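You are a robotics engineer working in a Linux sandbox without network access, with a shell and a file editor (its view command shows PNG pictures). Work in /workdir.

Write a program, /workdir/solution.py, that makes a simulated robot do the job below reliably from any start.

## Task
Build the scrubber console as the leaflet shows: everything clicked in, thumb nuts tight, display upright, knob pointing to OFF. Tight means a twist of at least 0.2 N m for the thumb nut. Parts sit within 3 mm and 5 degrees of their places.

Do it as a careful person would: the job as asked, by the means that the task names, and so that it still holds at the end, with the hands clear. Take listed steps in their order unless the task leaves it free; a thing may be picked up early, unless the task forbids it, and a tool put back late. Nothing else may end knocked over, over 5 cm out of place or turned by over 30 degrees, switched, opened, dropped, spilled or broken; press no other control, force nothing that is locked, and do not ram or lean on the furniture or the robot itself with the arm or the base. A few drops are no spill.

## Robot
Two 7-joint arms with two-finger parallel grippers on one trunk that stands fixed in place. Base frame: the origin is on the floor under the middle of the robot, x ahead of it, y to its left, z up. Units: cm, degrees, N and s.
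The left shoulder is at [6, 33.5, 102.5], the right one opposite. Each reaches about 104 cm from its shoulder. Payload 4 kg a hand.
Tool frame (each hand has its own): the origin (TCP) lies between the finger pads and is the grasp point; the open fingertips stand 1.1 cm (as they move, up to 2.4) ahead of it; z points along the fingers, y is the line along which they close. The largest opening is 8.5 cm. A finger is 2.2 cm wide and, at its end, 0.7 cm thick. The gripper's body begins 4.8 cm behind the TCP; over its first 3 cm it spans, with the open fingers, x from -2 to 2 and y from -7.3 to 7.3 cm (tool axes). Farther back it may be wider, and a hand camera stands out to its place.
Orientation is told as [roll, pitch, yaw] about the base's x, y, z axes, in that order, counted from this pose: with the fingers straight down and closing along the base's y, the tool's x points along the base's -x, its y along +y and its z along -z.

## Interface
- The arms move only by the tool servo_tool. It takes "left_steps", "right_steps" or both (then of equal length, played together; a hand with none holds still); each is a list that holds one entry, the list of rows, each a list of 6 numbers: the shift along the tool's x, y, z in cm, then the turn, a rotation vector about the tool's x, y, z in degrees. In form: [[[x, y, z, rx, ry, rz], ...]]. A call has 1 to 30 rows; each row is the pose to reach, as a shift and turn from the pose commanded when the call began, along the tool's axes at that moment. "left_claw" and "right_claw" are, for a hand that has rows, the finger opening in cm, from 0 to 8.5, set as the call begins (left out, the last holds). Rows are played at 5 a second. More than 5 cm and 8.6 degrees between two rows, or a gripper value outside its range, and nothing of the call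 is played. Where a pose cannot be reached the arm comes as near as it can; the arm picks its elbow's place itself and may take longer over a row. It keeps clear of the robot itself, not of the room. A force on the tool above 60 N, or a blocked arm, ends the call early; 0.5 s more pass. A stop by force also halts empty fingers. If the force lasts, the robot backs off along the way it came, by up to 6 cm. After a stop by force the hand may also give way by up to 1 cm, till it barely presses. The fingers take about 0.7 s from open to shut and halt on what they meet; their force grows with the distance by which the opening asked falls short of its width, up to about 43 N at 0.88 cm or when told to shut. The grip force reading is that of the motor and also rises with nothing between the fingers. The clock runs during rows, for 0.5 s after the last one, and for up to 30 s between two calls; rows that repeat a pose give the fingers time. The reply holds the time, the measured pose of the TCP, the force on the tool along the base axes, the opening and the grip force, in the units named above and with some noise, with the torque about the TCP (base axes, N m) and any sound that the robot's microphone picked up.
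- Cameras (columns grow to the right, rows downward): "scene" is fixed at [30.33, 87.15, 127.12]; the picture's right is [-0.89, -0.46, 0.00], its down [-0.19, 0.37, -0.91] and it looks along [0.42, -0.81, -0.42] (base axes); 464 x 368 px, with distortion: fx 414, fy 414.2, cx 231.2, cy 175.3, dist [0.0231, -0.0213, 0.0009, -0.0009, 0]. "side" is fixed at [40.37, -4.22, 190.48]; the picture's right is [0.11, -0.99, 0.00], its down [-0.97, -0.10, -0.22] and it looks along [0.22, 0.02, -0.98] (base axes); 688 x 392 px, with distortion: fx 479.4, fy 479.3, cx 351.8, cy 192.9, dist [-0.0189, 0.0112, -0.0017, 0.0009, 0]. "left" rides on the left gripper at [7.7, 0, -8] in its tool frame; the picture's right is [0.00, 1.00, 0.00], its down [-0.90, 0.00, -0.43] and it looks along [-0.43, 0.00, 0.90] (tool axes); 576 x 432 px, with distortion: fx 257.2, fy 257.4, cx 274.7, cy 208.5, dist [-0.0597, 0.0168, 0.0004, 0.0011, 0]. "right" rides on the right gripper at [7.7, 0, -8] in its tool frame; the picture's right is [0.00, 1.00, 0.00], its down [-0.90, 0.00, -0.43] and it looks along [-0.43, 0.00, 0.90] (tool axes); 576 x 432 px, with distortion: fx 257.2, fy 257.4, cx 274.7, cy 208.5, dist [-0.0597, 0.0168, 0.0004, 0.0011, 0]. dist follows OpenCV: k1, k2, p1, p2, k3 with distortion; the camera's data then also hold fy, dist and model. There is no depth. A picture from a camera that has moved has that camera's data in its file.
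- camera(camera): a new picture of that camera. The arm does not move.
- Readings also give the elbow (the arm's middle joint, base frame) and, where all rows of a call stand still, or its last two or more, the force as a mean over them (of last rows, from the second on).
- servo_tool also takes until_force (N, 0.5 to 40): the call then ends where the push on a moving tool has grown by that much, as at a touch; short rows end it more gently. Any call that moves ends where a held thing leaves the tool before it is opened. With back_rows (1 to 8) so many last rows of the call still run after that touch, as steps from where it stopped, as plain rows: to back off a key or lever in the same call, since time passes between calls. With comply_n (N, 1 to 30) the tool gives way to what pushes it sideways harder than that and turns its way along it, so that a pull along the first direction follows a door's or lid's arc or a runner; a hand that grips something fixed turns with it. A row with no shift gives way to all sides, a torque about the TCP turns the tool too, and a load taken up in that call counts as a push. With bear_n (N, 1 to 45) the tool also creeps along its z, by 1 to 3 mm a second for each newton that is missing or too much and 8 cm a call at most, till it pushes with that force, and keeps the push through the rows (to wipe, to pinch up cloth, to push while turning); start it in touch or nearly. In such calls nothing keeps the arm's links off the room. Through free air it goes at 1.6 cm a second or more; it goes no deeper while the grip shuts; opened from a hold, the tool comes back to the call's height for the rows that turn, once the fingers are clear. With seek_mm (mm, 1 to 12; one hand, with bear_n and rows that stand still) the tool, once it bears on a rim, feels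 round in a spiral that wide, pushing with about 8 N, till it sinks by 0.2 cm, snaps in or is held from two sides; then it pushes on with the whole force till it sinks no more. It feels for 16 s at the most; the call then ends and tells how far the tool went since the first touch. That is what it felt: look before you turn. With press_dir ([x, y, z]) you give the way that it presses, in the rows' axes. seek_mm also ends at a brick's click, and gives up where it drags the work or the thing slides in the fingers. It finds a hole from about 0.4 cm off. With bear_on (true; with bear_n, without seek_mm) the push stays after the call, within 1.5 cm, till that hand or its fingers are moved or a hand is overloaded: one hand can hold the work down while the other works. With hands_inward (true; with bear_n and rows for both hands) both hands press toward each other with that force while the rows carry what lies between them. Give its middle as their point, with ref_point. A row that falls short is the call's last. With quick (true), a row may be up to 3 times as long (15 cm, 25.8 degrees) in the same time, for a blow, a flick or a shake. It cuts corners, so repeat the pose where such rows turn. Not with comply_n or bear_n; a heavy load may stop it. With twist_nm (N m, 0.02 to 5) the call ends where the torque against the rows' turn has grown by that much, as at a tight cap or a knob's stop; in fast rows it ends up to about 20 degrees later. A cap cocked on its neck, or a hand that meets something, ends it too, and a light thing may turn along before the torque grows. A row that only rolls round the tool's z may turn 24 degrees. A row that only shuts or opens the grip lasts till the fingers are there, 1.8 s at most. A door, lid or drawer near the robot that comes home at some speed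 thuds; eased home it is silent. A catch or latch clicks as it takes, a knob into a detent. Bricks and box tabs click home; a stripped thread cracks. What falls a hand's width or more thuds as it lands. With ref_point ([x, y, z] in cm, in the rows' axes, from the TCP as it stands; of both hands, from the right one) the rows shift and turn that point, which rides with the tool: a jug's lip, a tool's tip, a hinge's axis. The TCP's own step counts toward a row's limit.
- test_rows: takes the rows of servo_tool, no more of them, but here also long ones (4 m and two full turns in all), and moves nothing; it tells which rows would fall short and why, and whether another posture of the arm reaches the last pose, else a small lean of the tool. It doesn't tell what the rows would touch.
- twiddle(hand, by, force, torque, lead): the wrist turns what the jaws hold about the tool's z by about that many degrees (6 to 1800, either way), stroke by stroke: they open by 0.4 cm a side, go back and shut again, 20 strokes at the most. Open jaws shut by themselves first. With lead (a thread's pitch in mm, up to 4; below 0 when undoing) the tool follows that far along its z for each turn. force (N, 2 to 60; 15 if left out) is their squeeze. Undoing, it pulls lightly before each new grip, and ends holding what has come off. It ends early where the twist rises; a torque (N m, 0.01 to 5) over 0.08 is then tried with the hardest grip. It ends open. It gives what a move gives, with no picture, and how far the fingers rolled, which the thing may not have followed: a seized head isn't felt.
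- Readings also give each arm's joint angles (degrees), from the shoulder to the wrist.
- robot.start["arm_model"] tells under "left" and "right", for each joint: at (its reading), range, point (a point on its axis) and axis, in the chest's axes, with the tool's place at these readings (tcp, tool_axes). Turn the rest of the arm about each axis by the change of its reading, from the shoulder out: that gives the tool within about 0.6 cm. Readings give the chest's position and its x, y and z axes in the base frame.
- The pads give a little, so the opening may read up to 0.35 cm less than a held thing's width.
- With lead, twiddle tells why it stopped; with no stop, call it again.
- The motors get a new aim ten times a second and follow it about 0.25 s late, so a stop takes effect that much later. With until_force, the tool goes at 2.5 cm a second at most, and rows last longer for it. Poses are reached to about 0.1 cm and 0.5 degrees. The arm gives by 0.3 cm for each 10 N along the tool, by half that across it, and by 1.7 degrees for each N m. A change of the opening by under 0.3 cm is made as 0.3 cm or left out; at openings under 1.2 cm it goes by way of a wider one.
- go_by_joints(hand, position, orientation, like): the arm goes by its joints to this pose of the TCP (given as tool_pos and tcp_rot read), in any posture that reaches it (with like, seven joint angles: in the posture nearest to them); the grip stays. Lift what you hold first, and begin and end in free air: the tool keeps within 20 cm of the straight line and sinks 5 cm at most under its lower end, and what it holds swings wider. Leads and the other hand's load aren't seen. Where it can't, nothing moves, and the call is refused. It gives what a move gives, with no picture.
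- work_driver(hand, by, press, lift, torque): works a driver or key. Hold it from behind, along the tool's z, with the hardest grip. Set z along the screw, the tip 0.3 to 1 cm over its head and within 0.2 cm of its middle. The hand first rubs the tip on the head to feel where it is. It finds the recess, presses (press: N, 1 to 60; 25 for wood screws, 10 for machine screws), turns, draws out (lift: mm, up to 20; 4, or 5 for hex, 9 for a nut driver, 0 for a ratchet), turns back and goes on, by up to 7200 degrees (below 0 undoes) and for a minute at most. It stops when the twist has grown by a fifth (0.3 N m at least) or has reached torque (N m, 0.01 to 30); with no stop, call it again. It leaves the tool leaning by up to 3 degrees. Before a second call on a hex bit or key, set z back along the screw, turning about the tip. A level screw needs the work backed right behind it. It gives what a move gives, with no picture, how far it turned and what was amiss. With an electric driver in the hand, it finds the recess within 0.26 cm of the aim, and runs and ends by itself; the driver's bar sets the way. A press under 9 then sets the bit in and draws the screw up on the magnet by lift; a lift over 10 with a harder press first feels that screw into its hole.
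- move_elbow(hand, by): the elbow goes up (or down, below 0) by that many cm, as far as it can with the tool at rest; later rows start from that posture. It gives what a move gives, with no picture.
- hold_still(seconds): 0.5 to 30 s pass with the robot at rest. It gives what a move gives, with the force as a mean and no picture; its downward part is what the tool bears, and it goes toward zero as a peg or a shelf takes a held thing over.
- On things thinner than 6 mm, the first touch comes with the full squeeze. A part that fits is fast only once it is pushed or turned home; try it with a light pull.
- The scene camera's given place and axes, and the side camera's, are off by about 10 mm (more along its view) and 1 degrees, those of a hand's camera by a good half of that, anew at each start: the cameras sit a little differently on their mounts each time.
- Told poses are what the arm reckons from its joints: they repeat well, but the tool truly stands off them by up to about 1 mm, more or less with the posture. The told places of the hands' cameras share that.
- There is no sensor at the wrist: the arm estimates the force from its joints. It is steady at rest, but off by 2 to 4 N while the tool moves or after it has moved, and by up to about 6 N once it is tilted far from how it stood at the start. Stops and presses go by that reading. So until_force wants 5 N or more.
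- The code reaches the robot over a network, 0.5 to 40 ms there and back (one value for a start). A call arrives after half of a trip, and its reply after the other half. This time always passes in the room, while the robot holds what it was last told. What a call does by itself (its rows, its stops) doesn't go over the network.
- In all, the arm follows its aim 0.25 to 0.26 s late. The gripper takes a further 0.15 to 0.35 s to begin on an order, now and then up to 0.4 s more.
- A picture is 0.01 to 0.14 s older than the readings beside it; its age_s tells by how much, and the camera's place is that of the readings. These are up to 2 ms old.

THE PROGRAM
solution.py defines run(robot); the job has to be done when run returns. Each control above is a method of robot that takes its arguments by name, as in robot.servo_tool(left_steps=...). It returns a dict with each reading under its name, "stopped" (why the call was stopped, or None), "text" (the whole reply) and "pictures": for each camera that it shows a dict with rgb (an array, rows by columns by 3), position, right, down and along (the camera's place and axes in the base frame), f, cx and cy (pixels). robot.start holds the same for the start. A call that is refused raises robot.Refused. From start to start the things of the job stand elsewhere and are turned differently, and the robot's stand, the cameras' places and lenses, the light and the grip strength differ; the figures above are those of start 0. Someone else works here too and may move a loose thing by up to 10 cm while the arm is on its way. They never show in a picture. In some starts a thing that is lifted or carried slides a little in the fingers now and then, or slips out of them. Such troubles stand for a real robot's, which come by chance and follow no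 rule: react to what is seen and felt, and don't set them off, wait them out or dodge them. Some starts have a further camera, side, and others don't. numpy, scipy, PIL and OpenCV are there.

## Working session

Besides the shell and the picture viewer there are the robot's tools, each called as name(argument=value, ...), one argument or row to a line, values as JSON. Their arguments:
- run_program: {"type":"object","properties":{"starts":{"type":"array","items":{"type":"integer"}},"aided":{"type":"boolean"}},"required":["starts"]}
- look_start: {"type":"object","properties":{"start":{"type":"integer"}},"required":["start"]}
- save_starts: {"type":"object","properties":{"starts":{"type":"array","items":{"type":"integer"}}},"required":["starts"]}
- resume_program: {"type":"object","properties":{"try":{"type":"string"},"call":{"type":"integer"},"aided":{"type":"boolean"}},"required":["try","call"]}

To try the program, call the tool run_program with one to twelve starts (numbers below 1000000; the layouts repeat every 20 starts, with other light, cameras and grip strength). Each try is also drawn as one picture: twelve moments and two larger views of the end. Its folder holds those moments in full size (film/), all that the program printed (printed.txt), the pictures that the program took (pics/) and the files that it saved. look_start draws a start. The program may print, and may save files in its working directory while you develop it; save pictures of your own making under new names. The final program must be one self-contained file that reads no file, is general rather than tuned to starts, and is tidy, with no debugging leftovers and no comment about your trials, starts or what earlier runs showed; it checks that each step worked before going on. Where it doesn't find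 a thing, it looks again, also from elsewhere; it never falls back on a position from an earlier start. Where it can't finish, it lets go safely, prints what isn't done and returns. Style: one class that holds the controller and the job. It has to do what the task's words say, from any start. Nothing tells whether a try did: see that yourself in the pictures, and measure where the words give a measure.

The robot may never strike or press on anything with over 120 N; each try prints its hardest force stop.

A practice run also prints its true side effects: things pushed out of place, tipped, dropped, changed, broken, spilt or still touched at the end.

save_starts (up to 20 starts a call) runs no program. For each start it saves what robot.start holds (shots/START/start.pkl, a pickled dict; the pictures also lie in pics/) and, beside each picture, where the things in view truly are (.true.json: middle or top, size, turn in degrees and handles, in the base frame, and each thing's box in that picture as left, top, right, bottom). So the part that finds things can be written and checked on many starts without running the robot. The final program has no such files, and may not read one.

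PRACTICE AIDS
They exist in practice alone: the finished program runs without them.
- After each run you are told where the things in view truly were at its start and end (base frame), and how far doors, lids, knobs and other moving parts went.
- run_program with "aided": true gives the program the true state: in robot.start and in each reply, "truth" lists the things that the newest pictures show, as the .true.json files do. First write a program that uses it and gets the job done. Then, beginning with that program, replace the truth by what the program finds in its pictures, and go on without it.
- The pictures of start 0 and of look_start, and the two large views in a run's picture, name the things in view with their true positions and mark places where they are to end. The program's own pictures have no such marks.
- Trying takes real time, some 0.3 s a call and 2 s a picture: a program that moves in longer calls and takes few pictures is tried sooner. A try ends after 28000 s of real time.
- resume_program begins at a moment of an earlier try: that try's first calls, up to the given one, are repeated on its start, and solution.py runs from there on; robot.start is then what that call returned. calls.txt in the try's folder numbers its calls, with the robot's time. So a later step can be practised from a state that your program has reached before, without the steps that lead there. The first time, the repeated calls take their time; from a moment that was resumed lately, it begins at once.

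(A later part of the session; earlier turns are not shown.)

```bash
cd /workdir; ls; wc -l src/*.py; cat mk.sh; cat cfg.json
```

```text
base.py
cal0.pkl
calib.py
cals.pkl
cfg.json
dev.py
efit.py
ex1.py
ex2.py
ex3.py
ex4.py
ex5.py
exp.py
exp_drop.py
g1.py
lg.sh
meas.py
mk.sh
mont.py
ortho_all.py
pics
prof.py
runs
sec.sh
shots
sm.sh
solution.py
src
src_bak_1020
src_bak_1030
start0
t1.py
t_big.py
t_cal.py
t_close.py
t_common.py
t_det.py
t_fall.py
t_fall2.py
t_knob.py
t_ov.py
t_p.py
t_sl.py
t_snap.py
v
  154 src/a_models.py
  524 src/b_vision.py
  727 src/c_job.py
  144 src/z_dev.py
 1549 total
#!/bin/sh
# dev build: mk.sh UPTO [state] [skip list] [extra json]
cd /workdir; cat src/a_models.py src/b_vision.py src/c_job.py src/z_dev.py > solution.py; python -c "import ast;ast.parse(open('solution.py').read())"; python -m pyflakes solution.py 2>/dev/null | head
[ -n "$1" ] && echo "{\"upto\": $1, \"state\": \"$2\", \"skip\": [$3]${4:+, $4}}" > cfg.json; cat cfg.json
{"upto": -1, "state": "015_start1/state_34.pkl", "skip": []}
```

```bash
cd /workdir; cat src/a_models.py
```

```text
"""Builds the scrubber console in the order of its leaflet.

Everything is found with the hand cameras, by fitting simple solid models to the pictures.
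Units are cm, degrees and N. A pose is a 4 x 4 matrix. A part's own frame has its origin in the
middle of its foot and z up; on the finished console x runs to the reader's right and y away.
"""
from itertools import product
from types import SimpleNamespace as Record

import cv2
import numpy as np
from scipy import fft
from scipy.ndimage import zoom as zoom_array
from scipy.optimize import least_squares
from scipy.spatial.transform import Rotation

# ---------------------------------------------------------------- the parts

BENCH_Z, BENCH_X, BENCH_Y, FAR_X = 74.0, (50.5, 100.0), 68.0, 89.0
COLOURS = {
    'bench': (125, 160, 138), 'slate': (79, 86, 92), 'rim': (105, 116, 127), 'board': (68, 131, 84),
    'yellow': (232, 208, 70), 'brass': (218, 190, 86), 'red': (202, 74, 66), 'green': (68, 168, 94),
    'blue': (68, 112, 194), 'purple': (144, 97, 196), 'orange': (231, 154, 70),
    'white': (222, 225, 220), 'grey': (166, 175, 174), 'black': (64, 68, 66), 'dark': (30, 30, 24),
    'screen': (191, 213, 183), 'cream': (203, 208, 187), 'chrome': (180, 191, 184), 'steel': (64, 72, 79),
}


def disc(r, x=0.0, y=0.0):
    """A circle, as points with their outward normals."""
    a = np.linspace(0, 2 * np.pi, 16 if r < 0.5 else 32, endpoint=False)
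    normals = np.c_[np.cos(a), np.sin(a)]
    points = normals * r + (x, y)
    return Record(centre=np.array([x, y]), half=np.zeros(2), r=r, corners=points, points=points, normals=normals)


def oblong(w, h, x=0.0, y=0.0):
    """A rectangle, as its corners and as points along its sides with their outward normals."""
    half = np.array([w, h]) / 2
    points, normals = [], []
    for n in np.array([(1, 0), (0, 1), (-1, 0), (0, -1)]):
        along = np.array([-n[1], n[0]])
        span = abs(along @ half) - 0.22
        for t in np.linspace(-span, span, int(4 * span ** 0.7) + 3) if span > 0 else [0]:
            points.append(n * half + t * along + (x, y))
            normals.append(n)
    corners = half * [(1, 1), (-1, 1), (-1, -1), (1, -1)] + (x, y)
    corners = np.r_[corners, points] if max(w, h) > 6 else corners
    return Record(centre=np.array([x, y]), half=half, r=0.0, corners=corners,
                  points=np.array(points), normals=np.array(normals))


def block(outline, z0, z1, colour, taper=1.0, edges='top'):
    """A convex piece of a solid. Edges names the outlines that are sharp enough to measure by."""
    def lift(points, z, scale):
        return np.c_[outline.centre + (points - outline.centre) * scale, np.full(len(points), z)]
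    levels = [level for word, level in (('top', (z1, taper)), ('foot', (z0, 1.0))) if word in edges]
    return Record(foot=lift(outline.corners, z0, 1.0), top=lift(outline.corners, z1, taper), z0=z0, z1=z1,
                  outline=outline, colour=colour, points=[lift(outline.points, *level) for level in levels],
                  normals=[np.c_[outline.normals, np.zeros(len(outline.normals))] for _ in levels])


def decal(outline, z, colour, edges='top'):
    """A flat patch of colour that faces up, or down if it is at the solid's foot."""
    return block(outline, z, z, colour, edges=edges)


def solid(colour, blocks, symmetry):
    """Symmetry is the turn that leaves a part looking the same, 0 if it is round; at its waist it is widest."""
    corners = np.vstack([np.r_[b.foot, b.top] for b in blocks])
    radii = np.linalg.norm(corners[:, :2], axis=1)
    widest = corners[radii > radii.max() - 0.02, 2]
    sole = list(product(*[np.linspace(-half, half, int(half) + 2) for half in blocks[0].outline.half], [0]))
    sharp = [(i, p, n) for i, b in enumerate(blocks) for p, n in zip(b.points, b.normals)]
    return Record(colour=colour, blocks=blocks, symmetry=symmetry, corners=corners, hull=np.r_[corners, sole],
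                  size=np.ptp(corners, axis=0), radius=radii.max(), waist=(widest.min() + widest.max()) / 2,
                  owner=np.concatenate([np.full(len(p), i) for i, p, _ in sharp]),
                  points=np.vstack([p for _, p, _ in sharp]), normals=np.vstack([n for _, _, n in sharp]))


RIM_Z, BOSS_Z, STUD_TOP, PLATE = 5.9, 1.9, 7.5, 0.6
STUDS = ((-11.3, 0.8), (11.3, 0.8))
SOCKETS = ((-5.4, 2.1), (-5.4, -2.1))
HOLDERS = {'yellow': (5.0, -3.1), 'red': (5.0, 0.0), 'green': (5.0, 3.1)}
LENS_HOLES = {'purple': (8.0, 5.4), 'orange': (-8.0, 5.4)}
BUTTON_HOLES = {'white': (4.6, -4.5), 'blue': (-4.6, -4.5), 'green': (-9.2, -4.5)}
WINDOW, SHAFT, COLLAR = (0.0, 5.0), (9.2, -4.5), (0.0, -0.8)


def make_solids():
    bosses = ((-3, 0), (4, 0), (-7.8, 4), (7.8, -4))
    housing = [block(oblong(26, 16), 0, RIM_Z, 'rim'), decal(oblong(25.2, 15.2), RIM_Z, 'slate')]
    housing += [decal(disc(0.6, *at), BOSS_Z, 'rim') for at in bosses]

    board = [block(oblong(17.6, 10), 0, PLATE, 'board')]
    board += [decal(disc(0.37, *at), PLATE, 'dark') for at in ((7.8, 3.2), (-7.8, -4))]
    for at in SOCKETS:
        board += [block(oblong(3.5, 3.5, *at), PLATE, 1.2, 'cream'), decal(oblong(2.9, 2.9, *at), 1.2, 'board', '')]
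    for colour, at in HOLDERS.items():
        board += [block(oblong(2.9, 2.2, *at), PLATE, 1.2, colour), decal(oblong(2.3, 1.6, *at), 1.2, 'board', '')]
    board += [block(oblong(3.42, 5), PLATE, 2.5, 'black', edges='')]
    board += [decal(oblong(0.22, 5, 0.534 * i), 2.5, 'white') for i in range(-3, 4)]

    fascia = [block(oblong(26, 16), 0, PLATE, 'slate'), decal(oblong(8.9, 2.7, *WINDOW), PLATE, 'bench', '')]
    for holes, r in ((LENS_HOLES, 1.31), (BUTTON_HOLES, 1.71)):
        for colour, at in holes.items():
            fascia += [decal(disc(r, *at), PLATE, colour), decal(disc(r - 0.25, *at), PLATE, 'slate')]
    fascia += [block(disc(0.9, *SHAFT), PLATE, 0.78, 'grey'), block(disc(2.1, *COLLAR), PLATE, 1.7, 'yellow'),
               decal(disc(1.13, *COLLAR), 1.7, 'dark')]

    solids = {
        'housing': solid('slate', housing, 360),
        'board': solid('board', board, 360),
        'fascia': solid('slate', fascia, 360),
        'relay': solid('black', [block(oblong(2.8, 2.8), 0, 2.6, 'black', edges='top foot'),
                                 decal(oblong(2.0, 0.4), 2.6, 'grey', '')], 180),
        'nut': solid('brass', [block(disc(0.75), 0, 0.4, 'brass', edges=''),
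                               block(disc(1.32), 0.4, 1.5, 'brass', edges='top foot'),
                               decal(disc(0.34), 1.5, 'dark'), decal(disc(0.34), 0, 'dark', '')], 0),
        'display': solid('screen', [block(oblong(8.8, 2.6), 0, 1.2, 'black', edges='foot'),
                                    block(oblong(9.6, 3.4), 1.2, 2.0, 'black'),
                                    decal(oblong(8.46, 2.46), 2.0, 'screen'),
                                    decal(oblong(4.84, 0.5, -1.37, -0.66), 2.0, 'black')], 360),
        'knob': solid('grey', [block(disc(1.43), 0, 1.55, 'grey'),
                               decal(oblong(0.25, 0.95, 0, 0.7), 1.8, 'red', ''), decal(disc(0.4), 0, 'dark', '')], 360),
        'stop button': solid('red', [block(disc(1.1), 0, 2.0, 'black', edges='foot'),
                                     block(disc(1.45), 2.0, 2.5, 'black', edges=''),
                                     block(disc(1.9), 2.5, 3.6, 'red', edges='foot'),
                                     block(disc(1.9), 3.6, 4.05, 'red', taper=0.84, edges='foot')], 0),
    }
    for colour in HOLDERS:
        solids[colour + ' fuse'] = solid(colour, [block(oblong(2.2, 1.5), 0, 2.5, colour, edges='top foot'),
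                                                  decal(oblong(1.44, 0.94), 2.5, 'white'),
                                                  decal(oblong(0.8, 0.5), 2.5, 'grey', '')], 180)
    for colour in LENS_HOLES:
        solids[colour + ' lens'] = solid(colour, [block(disc(0.8), 0, 1.2, 'black', edges='foot'),
                                                  block(disc(1.05), 1.2, 1.55, 'chrome', edges=''),
                                                  block(disc(1.05), 1.55, 2.05, colour, edges='foot'),
                                                  block(disc(1.05), 2.05, 2.65, colour, taper=0.5, edges='foot')], 0)
    for colour in BUTTON_HOLES:
        solids[colour + ' button'] = solid(colour, [block(disc(1.1), 0, 1.2, 'black', edges='foot'),
                                                    block(disc(1.42), 1.2, 2.05, 'chrome'),
                                                    block(disc(1.15), 2.05, 2.45, colour)], 0)
    return solids


SOLIDS = make_solids()
PLATES = ('board', 'fascia')
JIG = solid('steel', [block(oblong(31, 19.6), 0, 0.8, 'steel')]
            + [block(oblong(4, 4, 12.4 * i, 7.4 * j), 0.8, 2.5, 'cream') for i in (-1, 1) for j in (-1, 1)]
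            + [block(oblong(26, 16), 0.8, 1.2, 'steel')], 360)
WALLS = solid('steel', [block(oblong(*size), 1.2, RIM_Z, 'steel') for side in (-1, 1)
                        for size in ((26, 0.4, 0, 7.8 * side), (0.4, 16, 12.8 * side, 0), (2, 2, 11.3 * side, 0.8))]
              + [block(disc(0.3, *at), RIM_Z, STUD_TOP, 'chrome') for at in STUDS], 360)
```

```bash
cd /workdir; cat src/b_vision.py
```

```text
# ---------------------------------------------------------------- poses

def pose(position=(0, 0, 0), turn=(0, 0, 0)):
    """A pose from a position and a rotation vector in degrees."""
    result = np.eye(4)
    result[:3, :3] = Rotation.from_rotvec(turn, degrees=True).as_matrix()
    result[:3, 3] = position
    return result


def shifted(frame, shift):
    """The pose moved along the base axes."""
    return pose(shift) @ frame


def carry(frame, points):
    return np.asarray(points, float) @ frame[:3, :3].T + frame[:3, 3]


def inverse(frame):
    return np.linalg.inv(frame)


def turn_of(frame):
    return Rotation.from_matrix(frame[:3, :3]).as_rotvec(degrees=True)


def yaw_of(frame):
    return np.degrees(np.arctan2(frame[1, 0], frame[0, 0]))


def lean_of(frame):
    return np.degrees(np.arccos(np.clip(frame[2, 2], -1, 1)))


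def wrap(angle, period=360):
    return (angle + period / 2) % period - period / 2


def apart(one, other):
    """The distance between two points, as seen from above."""
    return np.linalg.norm(one[:2] - other[:2])


def between(start, goal, step, turn):
    """The poses after the start on the straight way to the goal, at most step and turn apart."""
    change = inverse(start) @ goal
    shift, swing = change[:3, 3], turn_of(change)
    count = int(max(np.linalg.norm(shift) / step, np.linalg.norm(swing) / turn)) + 1
    return [start @ pose(shift * share, swing * share) for share in np.arange(1, count + 1) / count]


def beside(points, outline):
    """How far points lie outside an outline; below 0 inside it."""
    over = abs(points[:, :2] - outline.centre) - outline.half
    return np.linalg.norm(np.maximum(over, 0), axis=1) + np.minimum(over.max(1), 0) - outline.r


def blocks_near(points, things, distance):
    """The blocks of those (solid, pose) pairs that may be near some points, each with the points in its frame."""
    for shape, frame in things:
        local = carry(inverse(frame), points)
        if np.linalg.norm(local[:, :2], axis=1).min() < distance + shape.radius:
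            yield from ((b, local) for b in shape.blocks if b.z1 > b.z0)


def gaps(points, things, limit=1.0):
    """The least distance from some points to each block within a limit; it counts as filled down to the bench."""
    result = [limit]
    for b, local in blocks_near(points, things, limit):
        both = np.c_[beside(local, b.outline), local[:, 2] - b.z1]
        result.append((np.linalg.norm(np.maximum(both, 0), axis=1) + np.minimum(both.max(1), 0)).min())
    return np.array(result)


def rise(points, things, margin, floor=BENCH_Z):
    """How far some points must go up to be over the floor and over all that lies within margin under them."""
    return max([floor - points[:, 2].min()] + [b.z1 - local[beside(local, b.outline) < margin, 2].min(initial=np.inf)
                                               for b, local in blocks_near(points, things, margin)])


# ---------------------------------------------------------------- pictures

def make_view(picture, correction):
    """A picture with its camera's pose, its colours scaled so that the bench has its usual one."""
    told = np.eye(4)
    told[:3, :3] = Rotation.from_matrix(np.array([picture[k] for k in ('right', 'down', 'along')]).T).as_matrix()
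    told[:3, 3] = picture['position']
    rgb = picture['rgb'].astype(np.float32)
    r, g, b = rgb[::3, ::3].reshape(-1, 3).T
    bench = (g > 1.12 * r) & (g < 1.5 * r) & (g > 1.03 * b) & (g > 90)
    if bench.mean() > 0.03:
        rgb *= np.array(COLOURS['bench'], np.float32) / [np.median(c[bench]) for c in (r, g, b)]
    lens = np.array([[picture['f'], 0, picture['cx']], [0, picture.get('fy', picture['f']), picture['cy']], [0, 0, 1]])
    return Record(rgb=cv2.GaussianBlur(rgb, (0, 0), 0.6), told=told, frame=told @ correction, lens=lens,
                  dist=np.array(picture.get('dist', np.zeros(5)), float), shape=rgb.shape[:2],
                  hidden=np.zeros(rgb.shape[:2], np.uint8), misfits={})


def project(view, points, frame=None):
    """The pixels of points given in the base frame, as seen from the view's pose or another."""
    frame = view.frame if frame is None else frame
    local = (np.reshape(points, (-1, 3)) - frame[:3, 3]) @ frame[:3, :3]
    x, y = np.clip(local[:, :2] / np.maximum(local[:, 2:], 0.5), -3, 3).T
    k1, k2, p1, p2, k3 = view.dist
    r2 = np.minimum(x * x + y * y, 3)
    gain = 1 + r2 * (k1 + r2 * (k2 + r2 * k3))
    bent = np.c_[x * gain + 2 * p1 * x * y + p2 * (r2 + 2 * x * x), y * gain + p1 * (r2 + 2 * y * y) + 2 * p2 * x * y]
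    return bent * np.diag(view.lens)[:2] + view.lens[:2, 2]


def back_project(view, pixel, z):
    """The point at height z that a pixel shows."""
    x, y = cv2.undistortPoints(np.array([[pixel]], float), view.lens, view.dist)[0, 0]
    ray = view.frame[:3, :3] @ (x, y, 1)
    return view.frame[:3, 3] + ray * (z - view.frame[2, 3]) / min(ray[2], -0.05)


def pixels_per_cm(view, point):
    return view.lens[0, 0] / max(carry(inverse(view.frame), point)[2], 3)


def misfit(view, colour):
    """How far each pixel is from a colour under any usual shading: 0 fits, 1 is another colour."""
    if colour not in view.misfits:
        tint = np.array(COLOURS[colour], np.float32)
        low, high = {'bench': (0.55, 1.15), 'white': (0.85, 1.3), 'screen': (0.85, 1.3), 'chrome': (0.45, 1.3),
                     'dark': (0.0, 2.2), 'black': (0.3, 1.5), 'slate': (0.55, 1.5), 'rim': (0.45, 1.2),
                     'grey': (0.55, 1.12), 'steel': (0.25, 1.9)}.get(colour, (0.5, 1.25))
        shade = np.clip(view.rgb @ (tint / (tint @ tint)), low, high)
        off = np.linalg.norm(view.rgb - shade[..., None] * tint, axis=2)
        room = np.linalg.norm(view.rgb, axis=2) * {'bench': 0.09, 'steel': 0.06}.get(colour, 0.2) + 6
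        view.misfits[colour] = np.minimum(off / room, 1)
    return view.misfits[colour]


def sharpness(view):
    """How much of an edge each pixel lies on, from 0 to 1."""
    if 'edges' not in view.misfits:
        slopes = np.dstack([cv2.Scharr(view.rgb, -1, *way) / 32 for way in ((1, 0), (0, 1))])
        slope = np.linalg.norm(slopes, axis=2) / (np.linalg.norm(view.rgb, axis=2) + 40)
        view.misfits['edges'] = np.tanh(cv2.GaussianBlur(slope, (0, 0), 0.5) / 0.05)
    return view.misfits['edges']


def fill(image, pixels, value):
    cv2.fillConvexPoly(image, cv2.convexHull(np.round(pixels * 16).astype(np.int32)), int(value), shift=4)


def draw(view, shape, frame, corner=(0, 0), size=None, zoom=1.0):
    """A picture of a solid: 0 beside it, 2 i + 1 on the side of its block i and 2 i + 2 on an end of that."""
    image = np.zeros(view.shape if size is None else size, np.uint8)
    eye = carry(inverse(frame), view.frame[:3, 3])[2]
    order = list(enumerate(shape.blocks))
    if eye < shape.size[2]:
        order.sort(key=lambda item: -abs(np.clip(eye, item[1].z0, item[1].z1) - eye))
    for i, b in order:
        foot, top = np.split((project(view, carry(frame, np.r_[b.foot, b.top])) - corner) * zoom, 2)
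        if b.z1 > b.z0:
            fill(image, np.r_[foot, top], 2 * i + 1)
        if eye > b.z1 > 0:
            fill(image, top, 2 * i + 2)
        elif eye < b.z0 and (b.z1 > b.z0 or b.z0 == 0):
            fill(image, foot, 2 * i + 2)
    return image


def cut(image, corner, size):
    """A part of an image, with zeros where it reaches over the border."""
    move = np.float32([[1, 0, -corner[0]], [0, 1, -corner[1]]])
    return cv2.warpAffine(image, move, (int(size[1]), int(size[0])), flags=cv2.INTER_NEAREST)


def grow(mask, by):
    return cv2.dilate(mask.astype(np.uint8), cv2.getStructuringElement(cv2.MORPH_ELLIPSE, (2 * int(by) + 1,) * 2)) > 0


def unexplained(view, things):
    """Each pixel's misfit to what it should show: the bench, or the last of the (solid, pose) pairs over it."""
    colours, image = list(COLOURS), np.zeros(view.shape, int)
    for shape, frame in things:
        labels = draw(view, shape, frame)
        table = np.array([0] + [colours.index(b.colour) for b in shape.blocks for _ in range(2)])
        image = np.where(labels > 0, table[labels], image)
    return np.min([np.where(grow(image == i, 2), misfit(view, colours[i]), 1) for i in np.unique(image)], axis=0)


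def middle_of(shape, frame):
    return carry(frame, (0, 0, shape.size[2] / 2))


def match(view, shape, frames, behind, leeway, edge_weight=0):
    """How well each of the given poses of a solid fits, once it is shifted sideways by up to leeway.

    Behind is each pixel's misfit to what would be seen without the solid. Each result tells the
    pose, the area that it explains, and the shares that fit, that lie clear around it and are seen.
    """
    scale = pixels_per_cm(view, middle_of(shape, frames[0]))
    step = max(1, int(shape.radius * scale / 40))
    pad = int(leeway * scale / step) + 1
    outline = np.vstack([project(view, carry(f, shape.corners)) for f in frames])
    corner = np.floor(outline.min(0)).astype(int) - 8
    size = (np.ceil(outline.max(0) + 8 - corner)[::-1] // step + 1).astype(int)
    if max(size) > 400:
        return []
    wide = (size + 2 * pad) * step

    def window(image):
        return cv2.resize(cut(image * (view.hidden == 0), corner - pad * step, wide), tuple(wide[::-1] // step),
                          interpolation=cv2.INTER_AREA)
    grid = [fft.next_fast_len(int(n), real=True) for n in size + 2 * pad]
    spectra = {c: fft.rfft2(window(behind - misfit(view, c)), grid) for c in {b.colour for b in shape.blocks}}
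    masks = {c: np.array([0] + [b.colour == c for b in shape.blocks for _ in range(2)], np.float32) for c in spectra}
    windows = window(np.ones_like(behind)), window(1 - behind)
    edges = fft.rfft2(window(edge_weight * scale / step * (sharpness(view) - 0.5)), grid) if edge_weight else None
    results = []
    for frame in frames:
        image = draw(view, shape, frame, corner + (step - 1) / 2, size, 1 / step)
        total = sum(spectra[c] * fft.rfft2(masks[c][image], grid).conj() for c in spectra)
        if edge_weight:
            lines = cv2.morphologyEx(image, cv2.MORPH_GRADIENT, cv2.getStructuringElement(cv2.MORPH_CROSS, (3, 3))) > 0
            total += edges * fft.rfft2(lines.astype(np.float32), grid).conj()
        total = fft.irfft2(total, grid)
        _, top, _, (u, v) = cv2.minMaxLoc(total[:2 * pad + 1, :2 * pad + 1])
        seen, clear = (w[v:v + size[0], u:u + size[1]] for w in windows)
        body, middle = image > 0, middle_of(shape, frame)
        halo = grow(body, 0.45 * scale / step + 1) & ~grow(body, 0.1 * scale / step + 1)
        shift = back_project(view, project(view, middle)[0] + (np.array([u, v]) - pad) * step, middle[2]) - middle
        results.append(Record(frame=shifted(frame, shift), area=top * (step / scale) ** 2,
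                              fit=top / max(seen[body].sum(), 1), clear=clear[halo].sum() / max(seen[halo].sum(), 1),
                              seen=seen[body].sum() / max(body.sum(), 1)))
    return results


def best(matches):
    return max(matches, key=lambda m: m.area, default=None)


def patches(view, shape, colours, behind, z):
    """Points at height z where enough of some colours is seen to be a solid, the best first."""
    mask = (np.min([misfit(view, c) for c in colours], axis=0) < behind - 0.3) & (view.hidden == 0)
    width = np.sqrt(shape.size[0] * shape.size[1]) * view.lens[0, 0] / max(view.frame[2, 3] - z, 8)
    step = max(1, int(width / 10))
    share = cv2.resize(mask.astype(np.float32), None, fx=1 / step, fy=1 / step, interpolation=cv2.INTER_AREA)
    share = cv2.GaussianBlur(share, (0, 0), 0.4 * width / step, borderType=cv2.BORDER_CONSTANT)
    peaks = np.argwhere((share == cv2.dilate(share, np.ones((5, 5)))) & (share > 0.12))
    points = [back_project(view, (np.array([u, v]) + 0.5) * step, z)
              for v, u in sorted(peaks, key=lambda at: -share[tuple(at)])]
    return [p for p in points if BENCH_X[0] < p[0] < BENCH_X[1] and abs(p[1]) < BENCH_Y]


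def hide(view, shape, frame, margin=3):
    view.hidden |= grow(draw(view, shape, frame), margin).astype(np.uint8)


def follow_pointer(view, frame):
    """The pose of a knob-sized part, turned so that its y runs along the red mark on its top; None if it has none."""
    shape = SOLIDS['knob']
    rows, columns = np.nonzero(grow(draw(view, shape, frame) == 0, 1) == 0)
    r, g, b = view.rgb[rows, columns].T
    redness = np.maximum(r - np.maximum(g, b) - 15, 0)
    top = carry(frame, (0, 0, shape.size[2]))
    if redness.sum() < 1.5 * pixels_per_cm(view, top) ** 2 or np.count_nonzero(redness) < 3:
        return None
    pixels = np.c_[columns, rows][redness > 0]
    mark = carry(inverse(frame), [back_project(view, pixel, top[2]) for pixel in pixels])[:, :2]
    along = np.linalg.eigh(np.cov(mark.T, aweights=redness[redness > 0]))[1][:, 1]
    x, y = along * np.sign(along @ mark.mean(0))
    return frame @ pose(turn=(0, 0, np.degrees(np.arctan2(-x, y))))


def candidates(view, kind, behind):
    """Where a part of this kind may stand on the bench in a view."""
    shape = SOLIDS[kind]
    large = shape.radius > 4
    yaws = [0] if kind == 'knob' else np.arange(0, shape.symmetry or 1, 6 if large else 12)
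    found = []
    for x, y, _ in patches(view, shape, [shape.colour], behind, BENCH_Z + 0.8 * shape.size[2])[:2 if large else 8]:
        frames = [pose((x, y, BENCH_Z), (0, 0, yaw)) for yaw in yaws]
        m = best(match(view, shape, frames, behind, 1.0 + 0.25 * shape.radius))
        if m is None or m.seen < 0.55 or m.fit < 0.25 or m.clear < 0.6:
            continue
        if kind in ('knob', 'white button'):
            pointed = follow_pointer(view, m.frame)
            if (pointed is None) == (kind == 'knob'):
                continue
            m.frame = m.frame if pointed is None else pointed
        found.append(Record(kind=kind, score=m.fit * m.clear * m.seen, **vars(m)))
    return found


def overlap(one, other):
    """Whether two sightings claim the same piece of the bench."""
    small, large = sorted((one, other), key=lambda part: SOLIDS[part.kind].radius)
    return gaps(small.frame[None, :3, 3], [(SOLIDS[large.kind], large.frame)]).min() < 0.4


def vacant(view, part):
    """Whether a view shows bare bench where a part was seen before."""
    body = (draw(view, SOLIDS[part.kind], part.frame) > 0) & (view.hidden == 0)
    return body.sum() > 150 and misfit(view, 'bench')[body].mean() < 0.35


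def spot(view, kinds):
    """The parts of these kinds that stand on the bench in a view, the large ones masked off for the small."""
    behind = misfit(view, 'bench')
    view = Record(**{**vars(view), 'hidden': view.hidden.copy()})
    found = []
    for group in (['fascia'], ['board'], ['display'], [kind for kind in SOLIDS if SOLIDS[kind].radius < 4]):
        options = [m for kind in group if kind in kinds for m in candidates(view, kind, behind)]
        for m in sorted(options, key=lambda m: -m.area * m.clear):
            if not any(overlap(m, other) for other in found):
                found.append(m)
                hide(view, SOLIDS[m.kind], m.frame)
    return found


def fallen_poses(shape, point, step):
    """The ways in which a small part may lie after a fall, with its middle at a point; it is upright in the first."""
    if shape.blocks[0].outline.r:
        leans = [(lean, 0, 0) for lean in (0, 36, 72, 90, 125, 180)]
    else:
        leans = [(0, 0, 0), (180, 0, 0), (90, 0, 0), (0, 90, 0) if shape.symmetry < 360 else (-90, 0, 0)]
    frames = []
    for lean in leans:
        period = shape.symmetry if lean[0] in (0, 180) and not lean[1] else 360
        frames += [pose(point, (0, 0, yaw)) @ pose(turn=lean) @ pose((0, 0, -shape.size[2] / 2))
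                   for yaw in np.arange(0, period or 1, step)]
    return frames


def strays(view, shape, behind, points):
    """Near which of some points a view shows a small part, however it lies; the likeliest first."""
    found = [best(match(view, shape, fallen_poses(shape, point, 30), behind, 1.5)) for point in points]
    found = [m for m in found if m and m.seen > 0.5 and m.fit > 0.2 and m.clear > 0.4]
    return [middle_of(shape, m.frame) for m in sorted(found, key=lambda m: -m.area * m.clear)]


def examine(views, behinds, shape, point):
    """How a small part near a point lies, as some views show it together, and how well that fits."""
    for step, leeway in ((30, 2.5), (10, 1.0)):
        frames = fallen_poses(shape, point, step)
        results = [match(view, shape, frames, behind, leeway, 0.2) for view, behind in zip(views, behinds)]
        matches = max(zip(*results), key=lambda way: sum(m.area for m in way) * (1 + 0.03 * (lean_of(way[0].frame) < 1)))
        rows, sides = [0.1 * np.eye(3)], [0.1 * point]
        for view, m in zip(views, matches):
            ray = middle_of(shape, m.frame) - view.frame[:3, 3]
            rows.append((np.eye(3) - np.outer(ray, ray) / (ray @ ray)) * max(m.area, 0))
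            sides.append(rows[-1] @ view.frame[:3, 3])
        point = np.linalg.lstsq(np.vstack(rows), np.concatenate(sides), rcond=None)[0]
    frame = matches[0].frame
    return shifted(frame, point - middle_of(shape, frame)), np.median([m.fit for m in matches])


def find_edges(view, shape, frame, camera, reach):
    """For each sharp edge point of a solid that is in sight, where the picture shows that edge."""
    view = Record(**{**vars(view), 'frame': camera})
    points = carry(frame, shape.points)
    at = project(view, points)
    along = project(view, points + 0.01 * np.cross((0, 0, 1), shape.normals) @ frame[:3, :3].T) - at
    normal = along[:, ::-1] * (1, -1) / (np.linalg.norm(along, axis=1, keepdims=True) + 1e-9)
    normal *= np.sign(np.sum((project(view, points + 0.01 * shape.normals @ frame[:3, :3].T) - at) * normal, 1))[:, None]

    def sample(image, offsets, way=cv2.INTER_NEAREST, zoom=1, border=0):
        where = ((at[:, None] + np.asarray(offsets)[None, :, None] * normal[:, None]) * zoom).astype(np.float32)
        return cv2.remap(image, where[..., 0], where[..., 1], way, borderValue=border)
    inner, outer = sample(draw(view, shape, frame, size=np.array(view.shape) * 2, zoom=2), (-1, 1), zoom=2).T.astype(int)
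    visible = ((inner - 1) // 2 == shape.owner) & (outer < inner)
    visible &= sample(view.hidden, (-2, 0, 2), border=1).max(1) == 0

    offsets = np.arange(-reach - 1, reach + 1.01, 0.25)
    profile = sample(view.rgb, offsets, cv2.INTER_CUBIC)
    tints = np.array([(0, 0, 0)] + [np.array(COLOURS[b.colour]) * k for b in shape.blocks for k in (0.6, 1.0)])
    contrast = np.where(outer[:, None] > 0, tints[outer], profile[:, -4:].mean(1)) - tints[inner]
    visible &= np.linalg.norm(contrast, axis=1) > 25
    contrast /= np.linalg.norm(contrast, axis=1, keepdims=True) + 1e-9
    level = np.einsum('nsc,nc->ns', profile, contrast)
    slope, offsets = level[:, 4:] - level[:, :-4], offsets[2:-2]
    peak = (slope[:, 1:-1] >= slope[:, :-2]) & (slope[:, 1:-1] >= slope[:, 2:])
    k = np.argmax(peak * slope[:, 1:-1] * np.exp(-0.5 * (offsets[1:-1] / reach) ** 2), axis=1) + 1
    a, b, c = (slope[np.arange(len(k)), k + i] for i in (-1, 0, 1))
    found = visible & (b >= a) & (b >= c) & (b > 5)
    offset = offsets[k] + 0.125 * (a - c) / np.minimum(a - 2 * b + c, -1e-6)
    return Record(points=shape.points[found], pixels=(at + offset[:, None] * normal)[found], normals=normal[found],
                  expected=visible.sum())


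def fit_edges(views, shape, place, spread, reaches):
    """Least squares fit of a solid's edges to some views.

    Place(x, view) gives the poses of the solid and the camera for the unknowns x, which are
    expected within spread of 0. Returns x and the share of the edges that lie where they should.
    """
    spread = np.asarray(spread, float)
    x = np.zeros(len(spread))
    for reach in reaches:
        edges = [find_edges(view, shape, *place(x, view), reach) for view in views]

        def misses(at):
            rows = []
            for view, e in zip(views, edges):
                frame, camera = place(at, view)
                rows.append(np.sum((project(view, carry(frame, e.points), camera) - e.pixels) * e.normals, 1))
            return np.concatenate(rows)
        miss = misses(x)
        slopes = np.array([(misses(x + d) - miss) * 1e3 for d in np.diag(spread) * 1e-3]).T
        step = np.zeros(len(x))
        for width in (1.0, 0.6, 0.35, 0.25):
            weights = 1 / (1 + ((miss + slopes @ step) / (width * reach)) ** 2)
            weighted = slopes.T * weights
            step = -np.linalg.solve(weighted @ slopes + np.eye(len(x)), weighted @ miss + x / spread)
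        x = x + step * spread
    return x, np.sum(abs(misses(x)) < 0.8) / max(sum(e.expected for e in edges), 12)


def refine(view, shape, frame, spread, reaches=(3, 2, 1.5), axes=None):
    """A solid's pose corrected by its edges, within spread along and about its own or the given axes."""
    pivot = pose(carry(frame, (0, 0, shape.size[2])))
    pivot[:3, :3] = (frame if axes is None else axes)[:3, :3]
    local = inverse(pivot) @ frame

    def place(x, seen):
        return pivot @ pose(x[:3], x[3:]) @ local, seen.frame
    x, share = fit_edges([view], shape, place, spread, reaches)
    frame = place(x, view)[0]
    pointed = follow_pointer(view, frame) if shape is SOLIDS['knob'] else None
    return frame if pointed is None else pointed, share


def find_plate(view, shape, behind):
    """The pose of the board or the fascia, which may lean on something after a fall; or None."""
    leans = [(0, 0, 0)] + [(20 * i, 20 * j, 0) for i, j in ((1, 0), (-1, 0), (0, 1), (0, -1))]
    options = []
    for z in (BENCH_Z + 1.5, BENCH_Z + 5):
        for point in patches(view, shape, [shape.colour], behind, z)[:2]:
            for lean in leans:
                frames = [pose(point, (0, 0, yaw)) @ pose(turn=lean) for yaw in range(-150, -29, 6)]
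                options.append(best(match(view, shape, frames, behind, 0.4 * shape.radius)))
    fits = [refine(view, shape, m.frame, (1, 1, 2, 10, 10, 4), (12, 9, 6, 4, 3, 2, 1.5))
            for m in sorted((m for m in options if m and m.seen > 0.6), key=lambda m: -m.area)[:10]]
    frame, share = max(fits, key=lambda fit: fit[1], default=(None, 0))
    return frame if share > 0.65 else None


def find_housing(view):
    """The housing's pose as one view shows it, or None."""
    shape, behind = SOLIDS['housing'], misfit(view, 'bench')
    options = [best(match(view, shape, [pose((x, y, BENCH_Z), (0, 0, yaw)) for yaw in range(-135, -44, 3)], behind, 4))
               for x, y, _ in patches(view, shape, ['slate'], behind, BENCH_Z + RIM_Z)[:3]]
    fits = [refine(view, shape, m.frame, (1, 1, 0.5, 0.3, 0.3, 2), (8, 5, 3, 2)) for m in options if m]
    frame, share = max(fits, key=lambda fit: fit[1], default=(None, 0))
    return frame if share > 0.7 else None


def calibrate(views, sightings):
    """The camera's error on its mount and the housing's pose, from its poses as some views show it."""
    shape, level = SOLIDS['housing'], pose((*sightings[0][:2, 3], BENCH_Z + 0.07), (0, 0, yaw_of(sightings[0])))
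    spread = np.array([0.5] * 3 + [0.7] * 3 + [1, 1, 0.02, 0.03, 0.03, 2])

    def place(x, view):
        return level @ pose(x[6:9], x[9:]), view.told @ pose(x[:3], x[3:6])

    def disagreement(x):
        rows = [0.1 * x / spread]
        for view, sighting in zip(views, sightings):
            housing, camera = place(x, view)
            seen = camera @ inverse(view.frame) @ sighting
            rows.append((carry(seen, shape.corners[:8]) - carry(housing, shape.corners[:8])).ravel())
        return np.concatenate(rows)
    rough = least_squares(disagreement, np.zeros(12)).x
    x, share = fit_edges(views, shape, lambda x, view: place(rough + x, view), 0.6 * spread, (7, 5, 3, 2, 1.5, 1.5))
    x += rough
    return pose(x[:3], x[3:6]), level @ pose(x[6:9], x[9:]), share


# ---------------------------------------------------------------- the gripper

CAMERA_ON_TOOL = np.array([[0, -0.902, -0.432, 7.7], [1, 0, 0, 0], [0, -0.432, 0.902, -8.0], [0, 0, 0, 1]])
WRIST_BACK, ARM_LENGTH = 31.0, 73.5


def fingertip(width):
    """How far the fingertips stand ahead of the TCP at an opening."""
    return np.sqrt(5.68 ** 2 - (width / 2 - 0.544) ** 2) - 3.2


def gripper_boxes(width):
    """The gripper as convex pieces, each the corners of two rectangles in the tool's frame."""
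    tip, y = fingertip(width), width / 2
    finger = [(tip, 1.1, y, y + 0.75), (tip - 2.2, 1.1, y, y + 1.2), (tip - 3.8, 1.1, y, y + 2.0)]
    links = [(tip - 3.8, 2.0, y, y + 2.4), (tip - 5.0, 2.0, y, y + 3.2), (-8.0, 2.0, 0.5, 6.9)]
    pieces = [[(x * w, side * b, z) for z, w, *bounds in pair for x in (-1, 1) for b in bounds]
              for side in (-1, 1) for chain in (finger, links) for pair in zip(chain, chain[1:])]
    palm = [(x * w, b * h, z) for z, w, h in ((-4.8, 2.0, 2.0), (-8.0, 3.8, 3.8)) for x in (-1, 1) for b in (-1, 1)]
    return np.array(pieces + [palm])


def gripper_mask(view, width, margin):
    tool = view.told @ inverse(CAMERA_ON_TOOL)
    mask = np.zeros(view.shape, np.uint8)
    for piece in gripper_boxes(width):
        fill(mask, project(view, carry(tool, piece)), 1)
    return grow(mask, margin).astype(np.uint8)


def gripper_points(width):
    """Points all over the gripper, its camera and the wrist, in the tool's frame."""
    camera = carry(CAMERA_ON_TOOL, [(x, y, z) for z in (0.2, -3.6) for x in (-1.9, 1.9) for y in (-1.9, 1.9)])
    wrist = np.array([(x, y, z) for z in (-9.0, -18.0) for x in (-4.2, 4.2) for y in (-4.2, 4.2)])
    grids = [zoom_array(piece.reshape(2, 2, 2, 3), (3, 2.5, 1.5, 1), order=1)
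             for piece in (*gripper_boxes(width), camera, wrist)]
    return np.reshape(grids, (-1, 3))


def attitude(heading, tilt):
    """The tool with its fingers down and tilted towards the heading, its camera on that side."""
    return pose(turn=(0, 0, heading)) @ pose(turn=(0, -tilt, 0)) @ np.diag([1.0, -1, -1, 1])


def grip_pose(grip, heading, tilt):
    """The tool's pose in a part's frame. The tilted pads hold the part close to their lowest corner."""
    corner = pose((-1.1, 0, fingertip(grip.width)))
    return pose(turn=(0, 0, 90 + heading)) @ shifted(attitude(0, tilt), (-grip.ahead, 0, grip.low)) @ inverse(corner)
```

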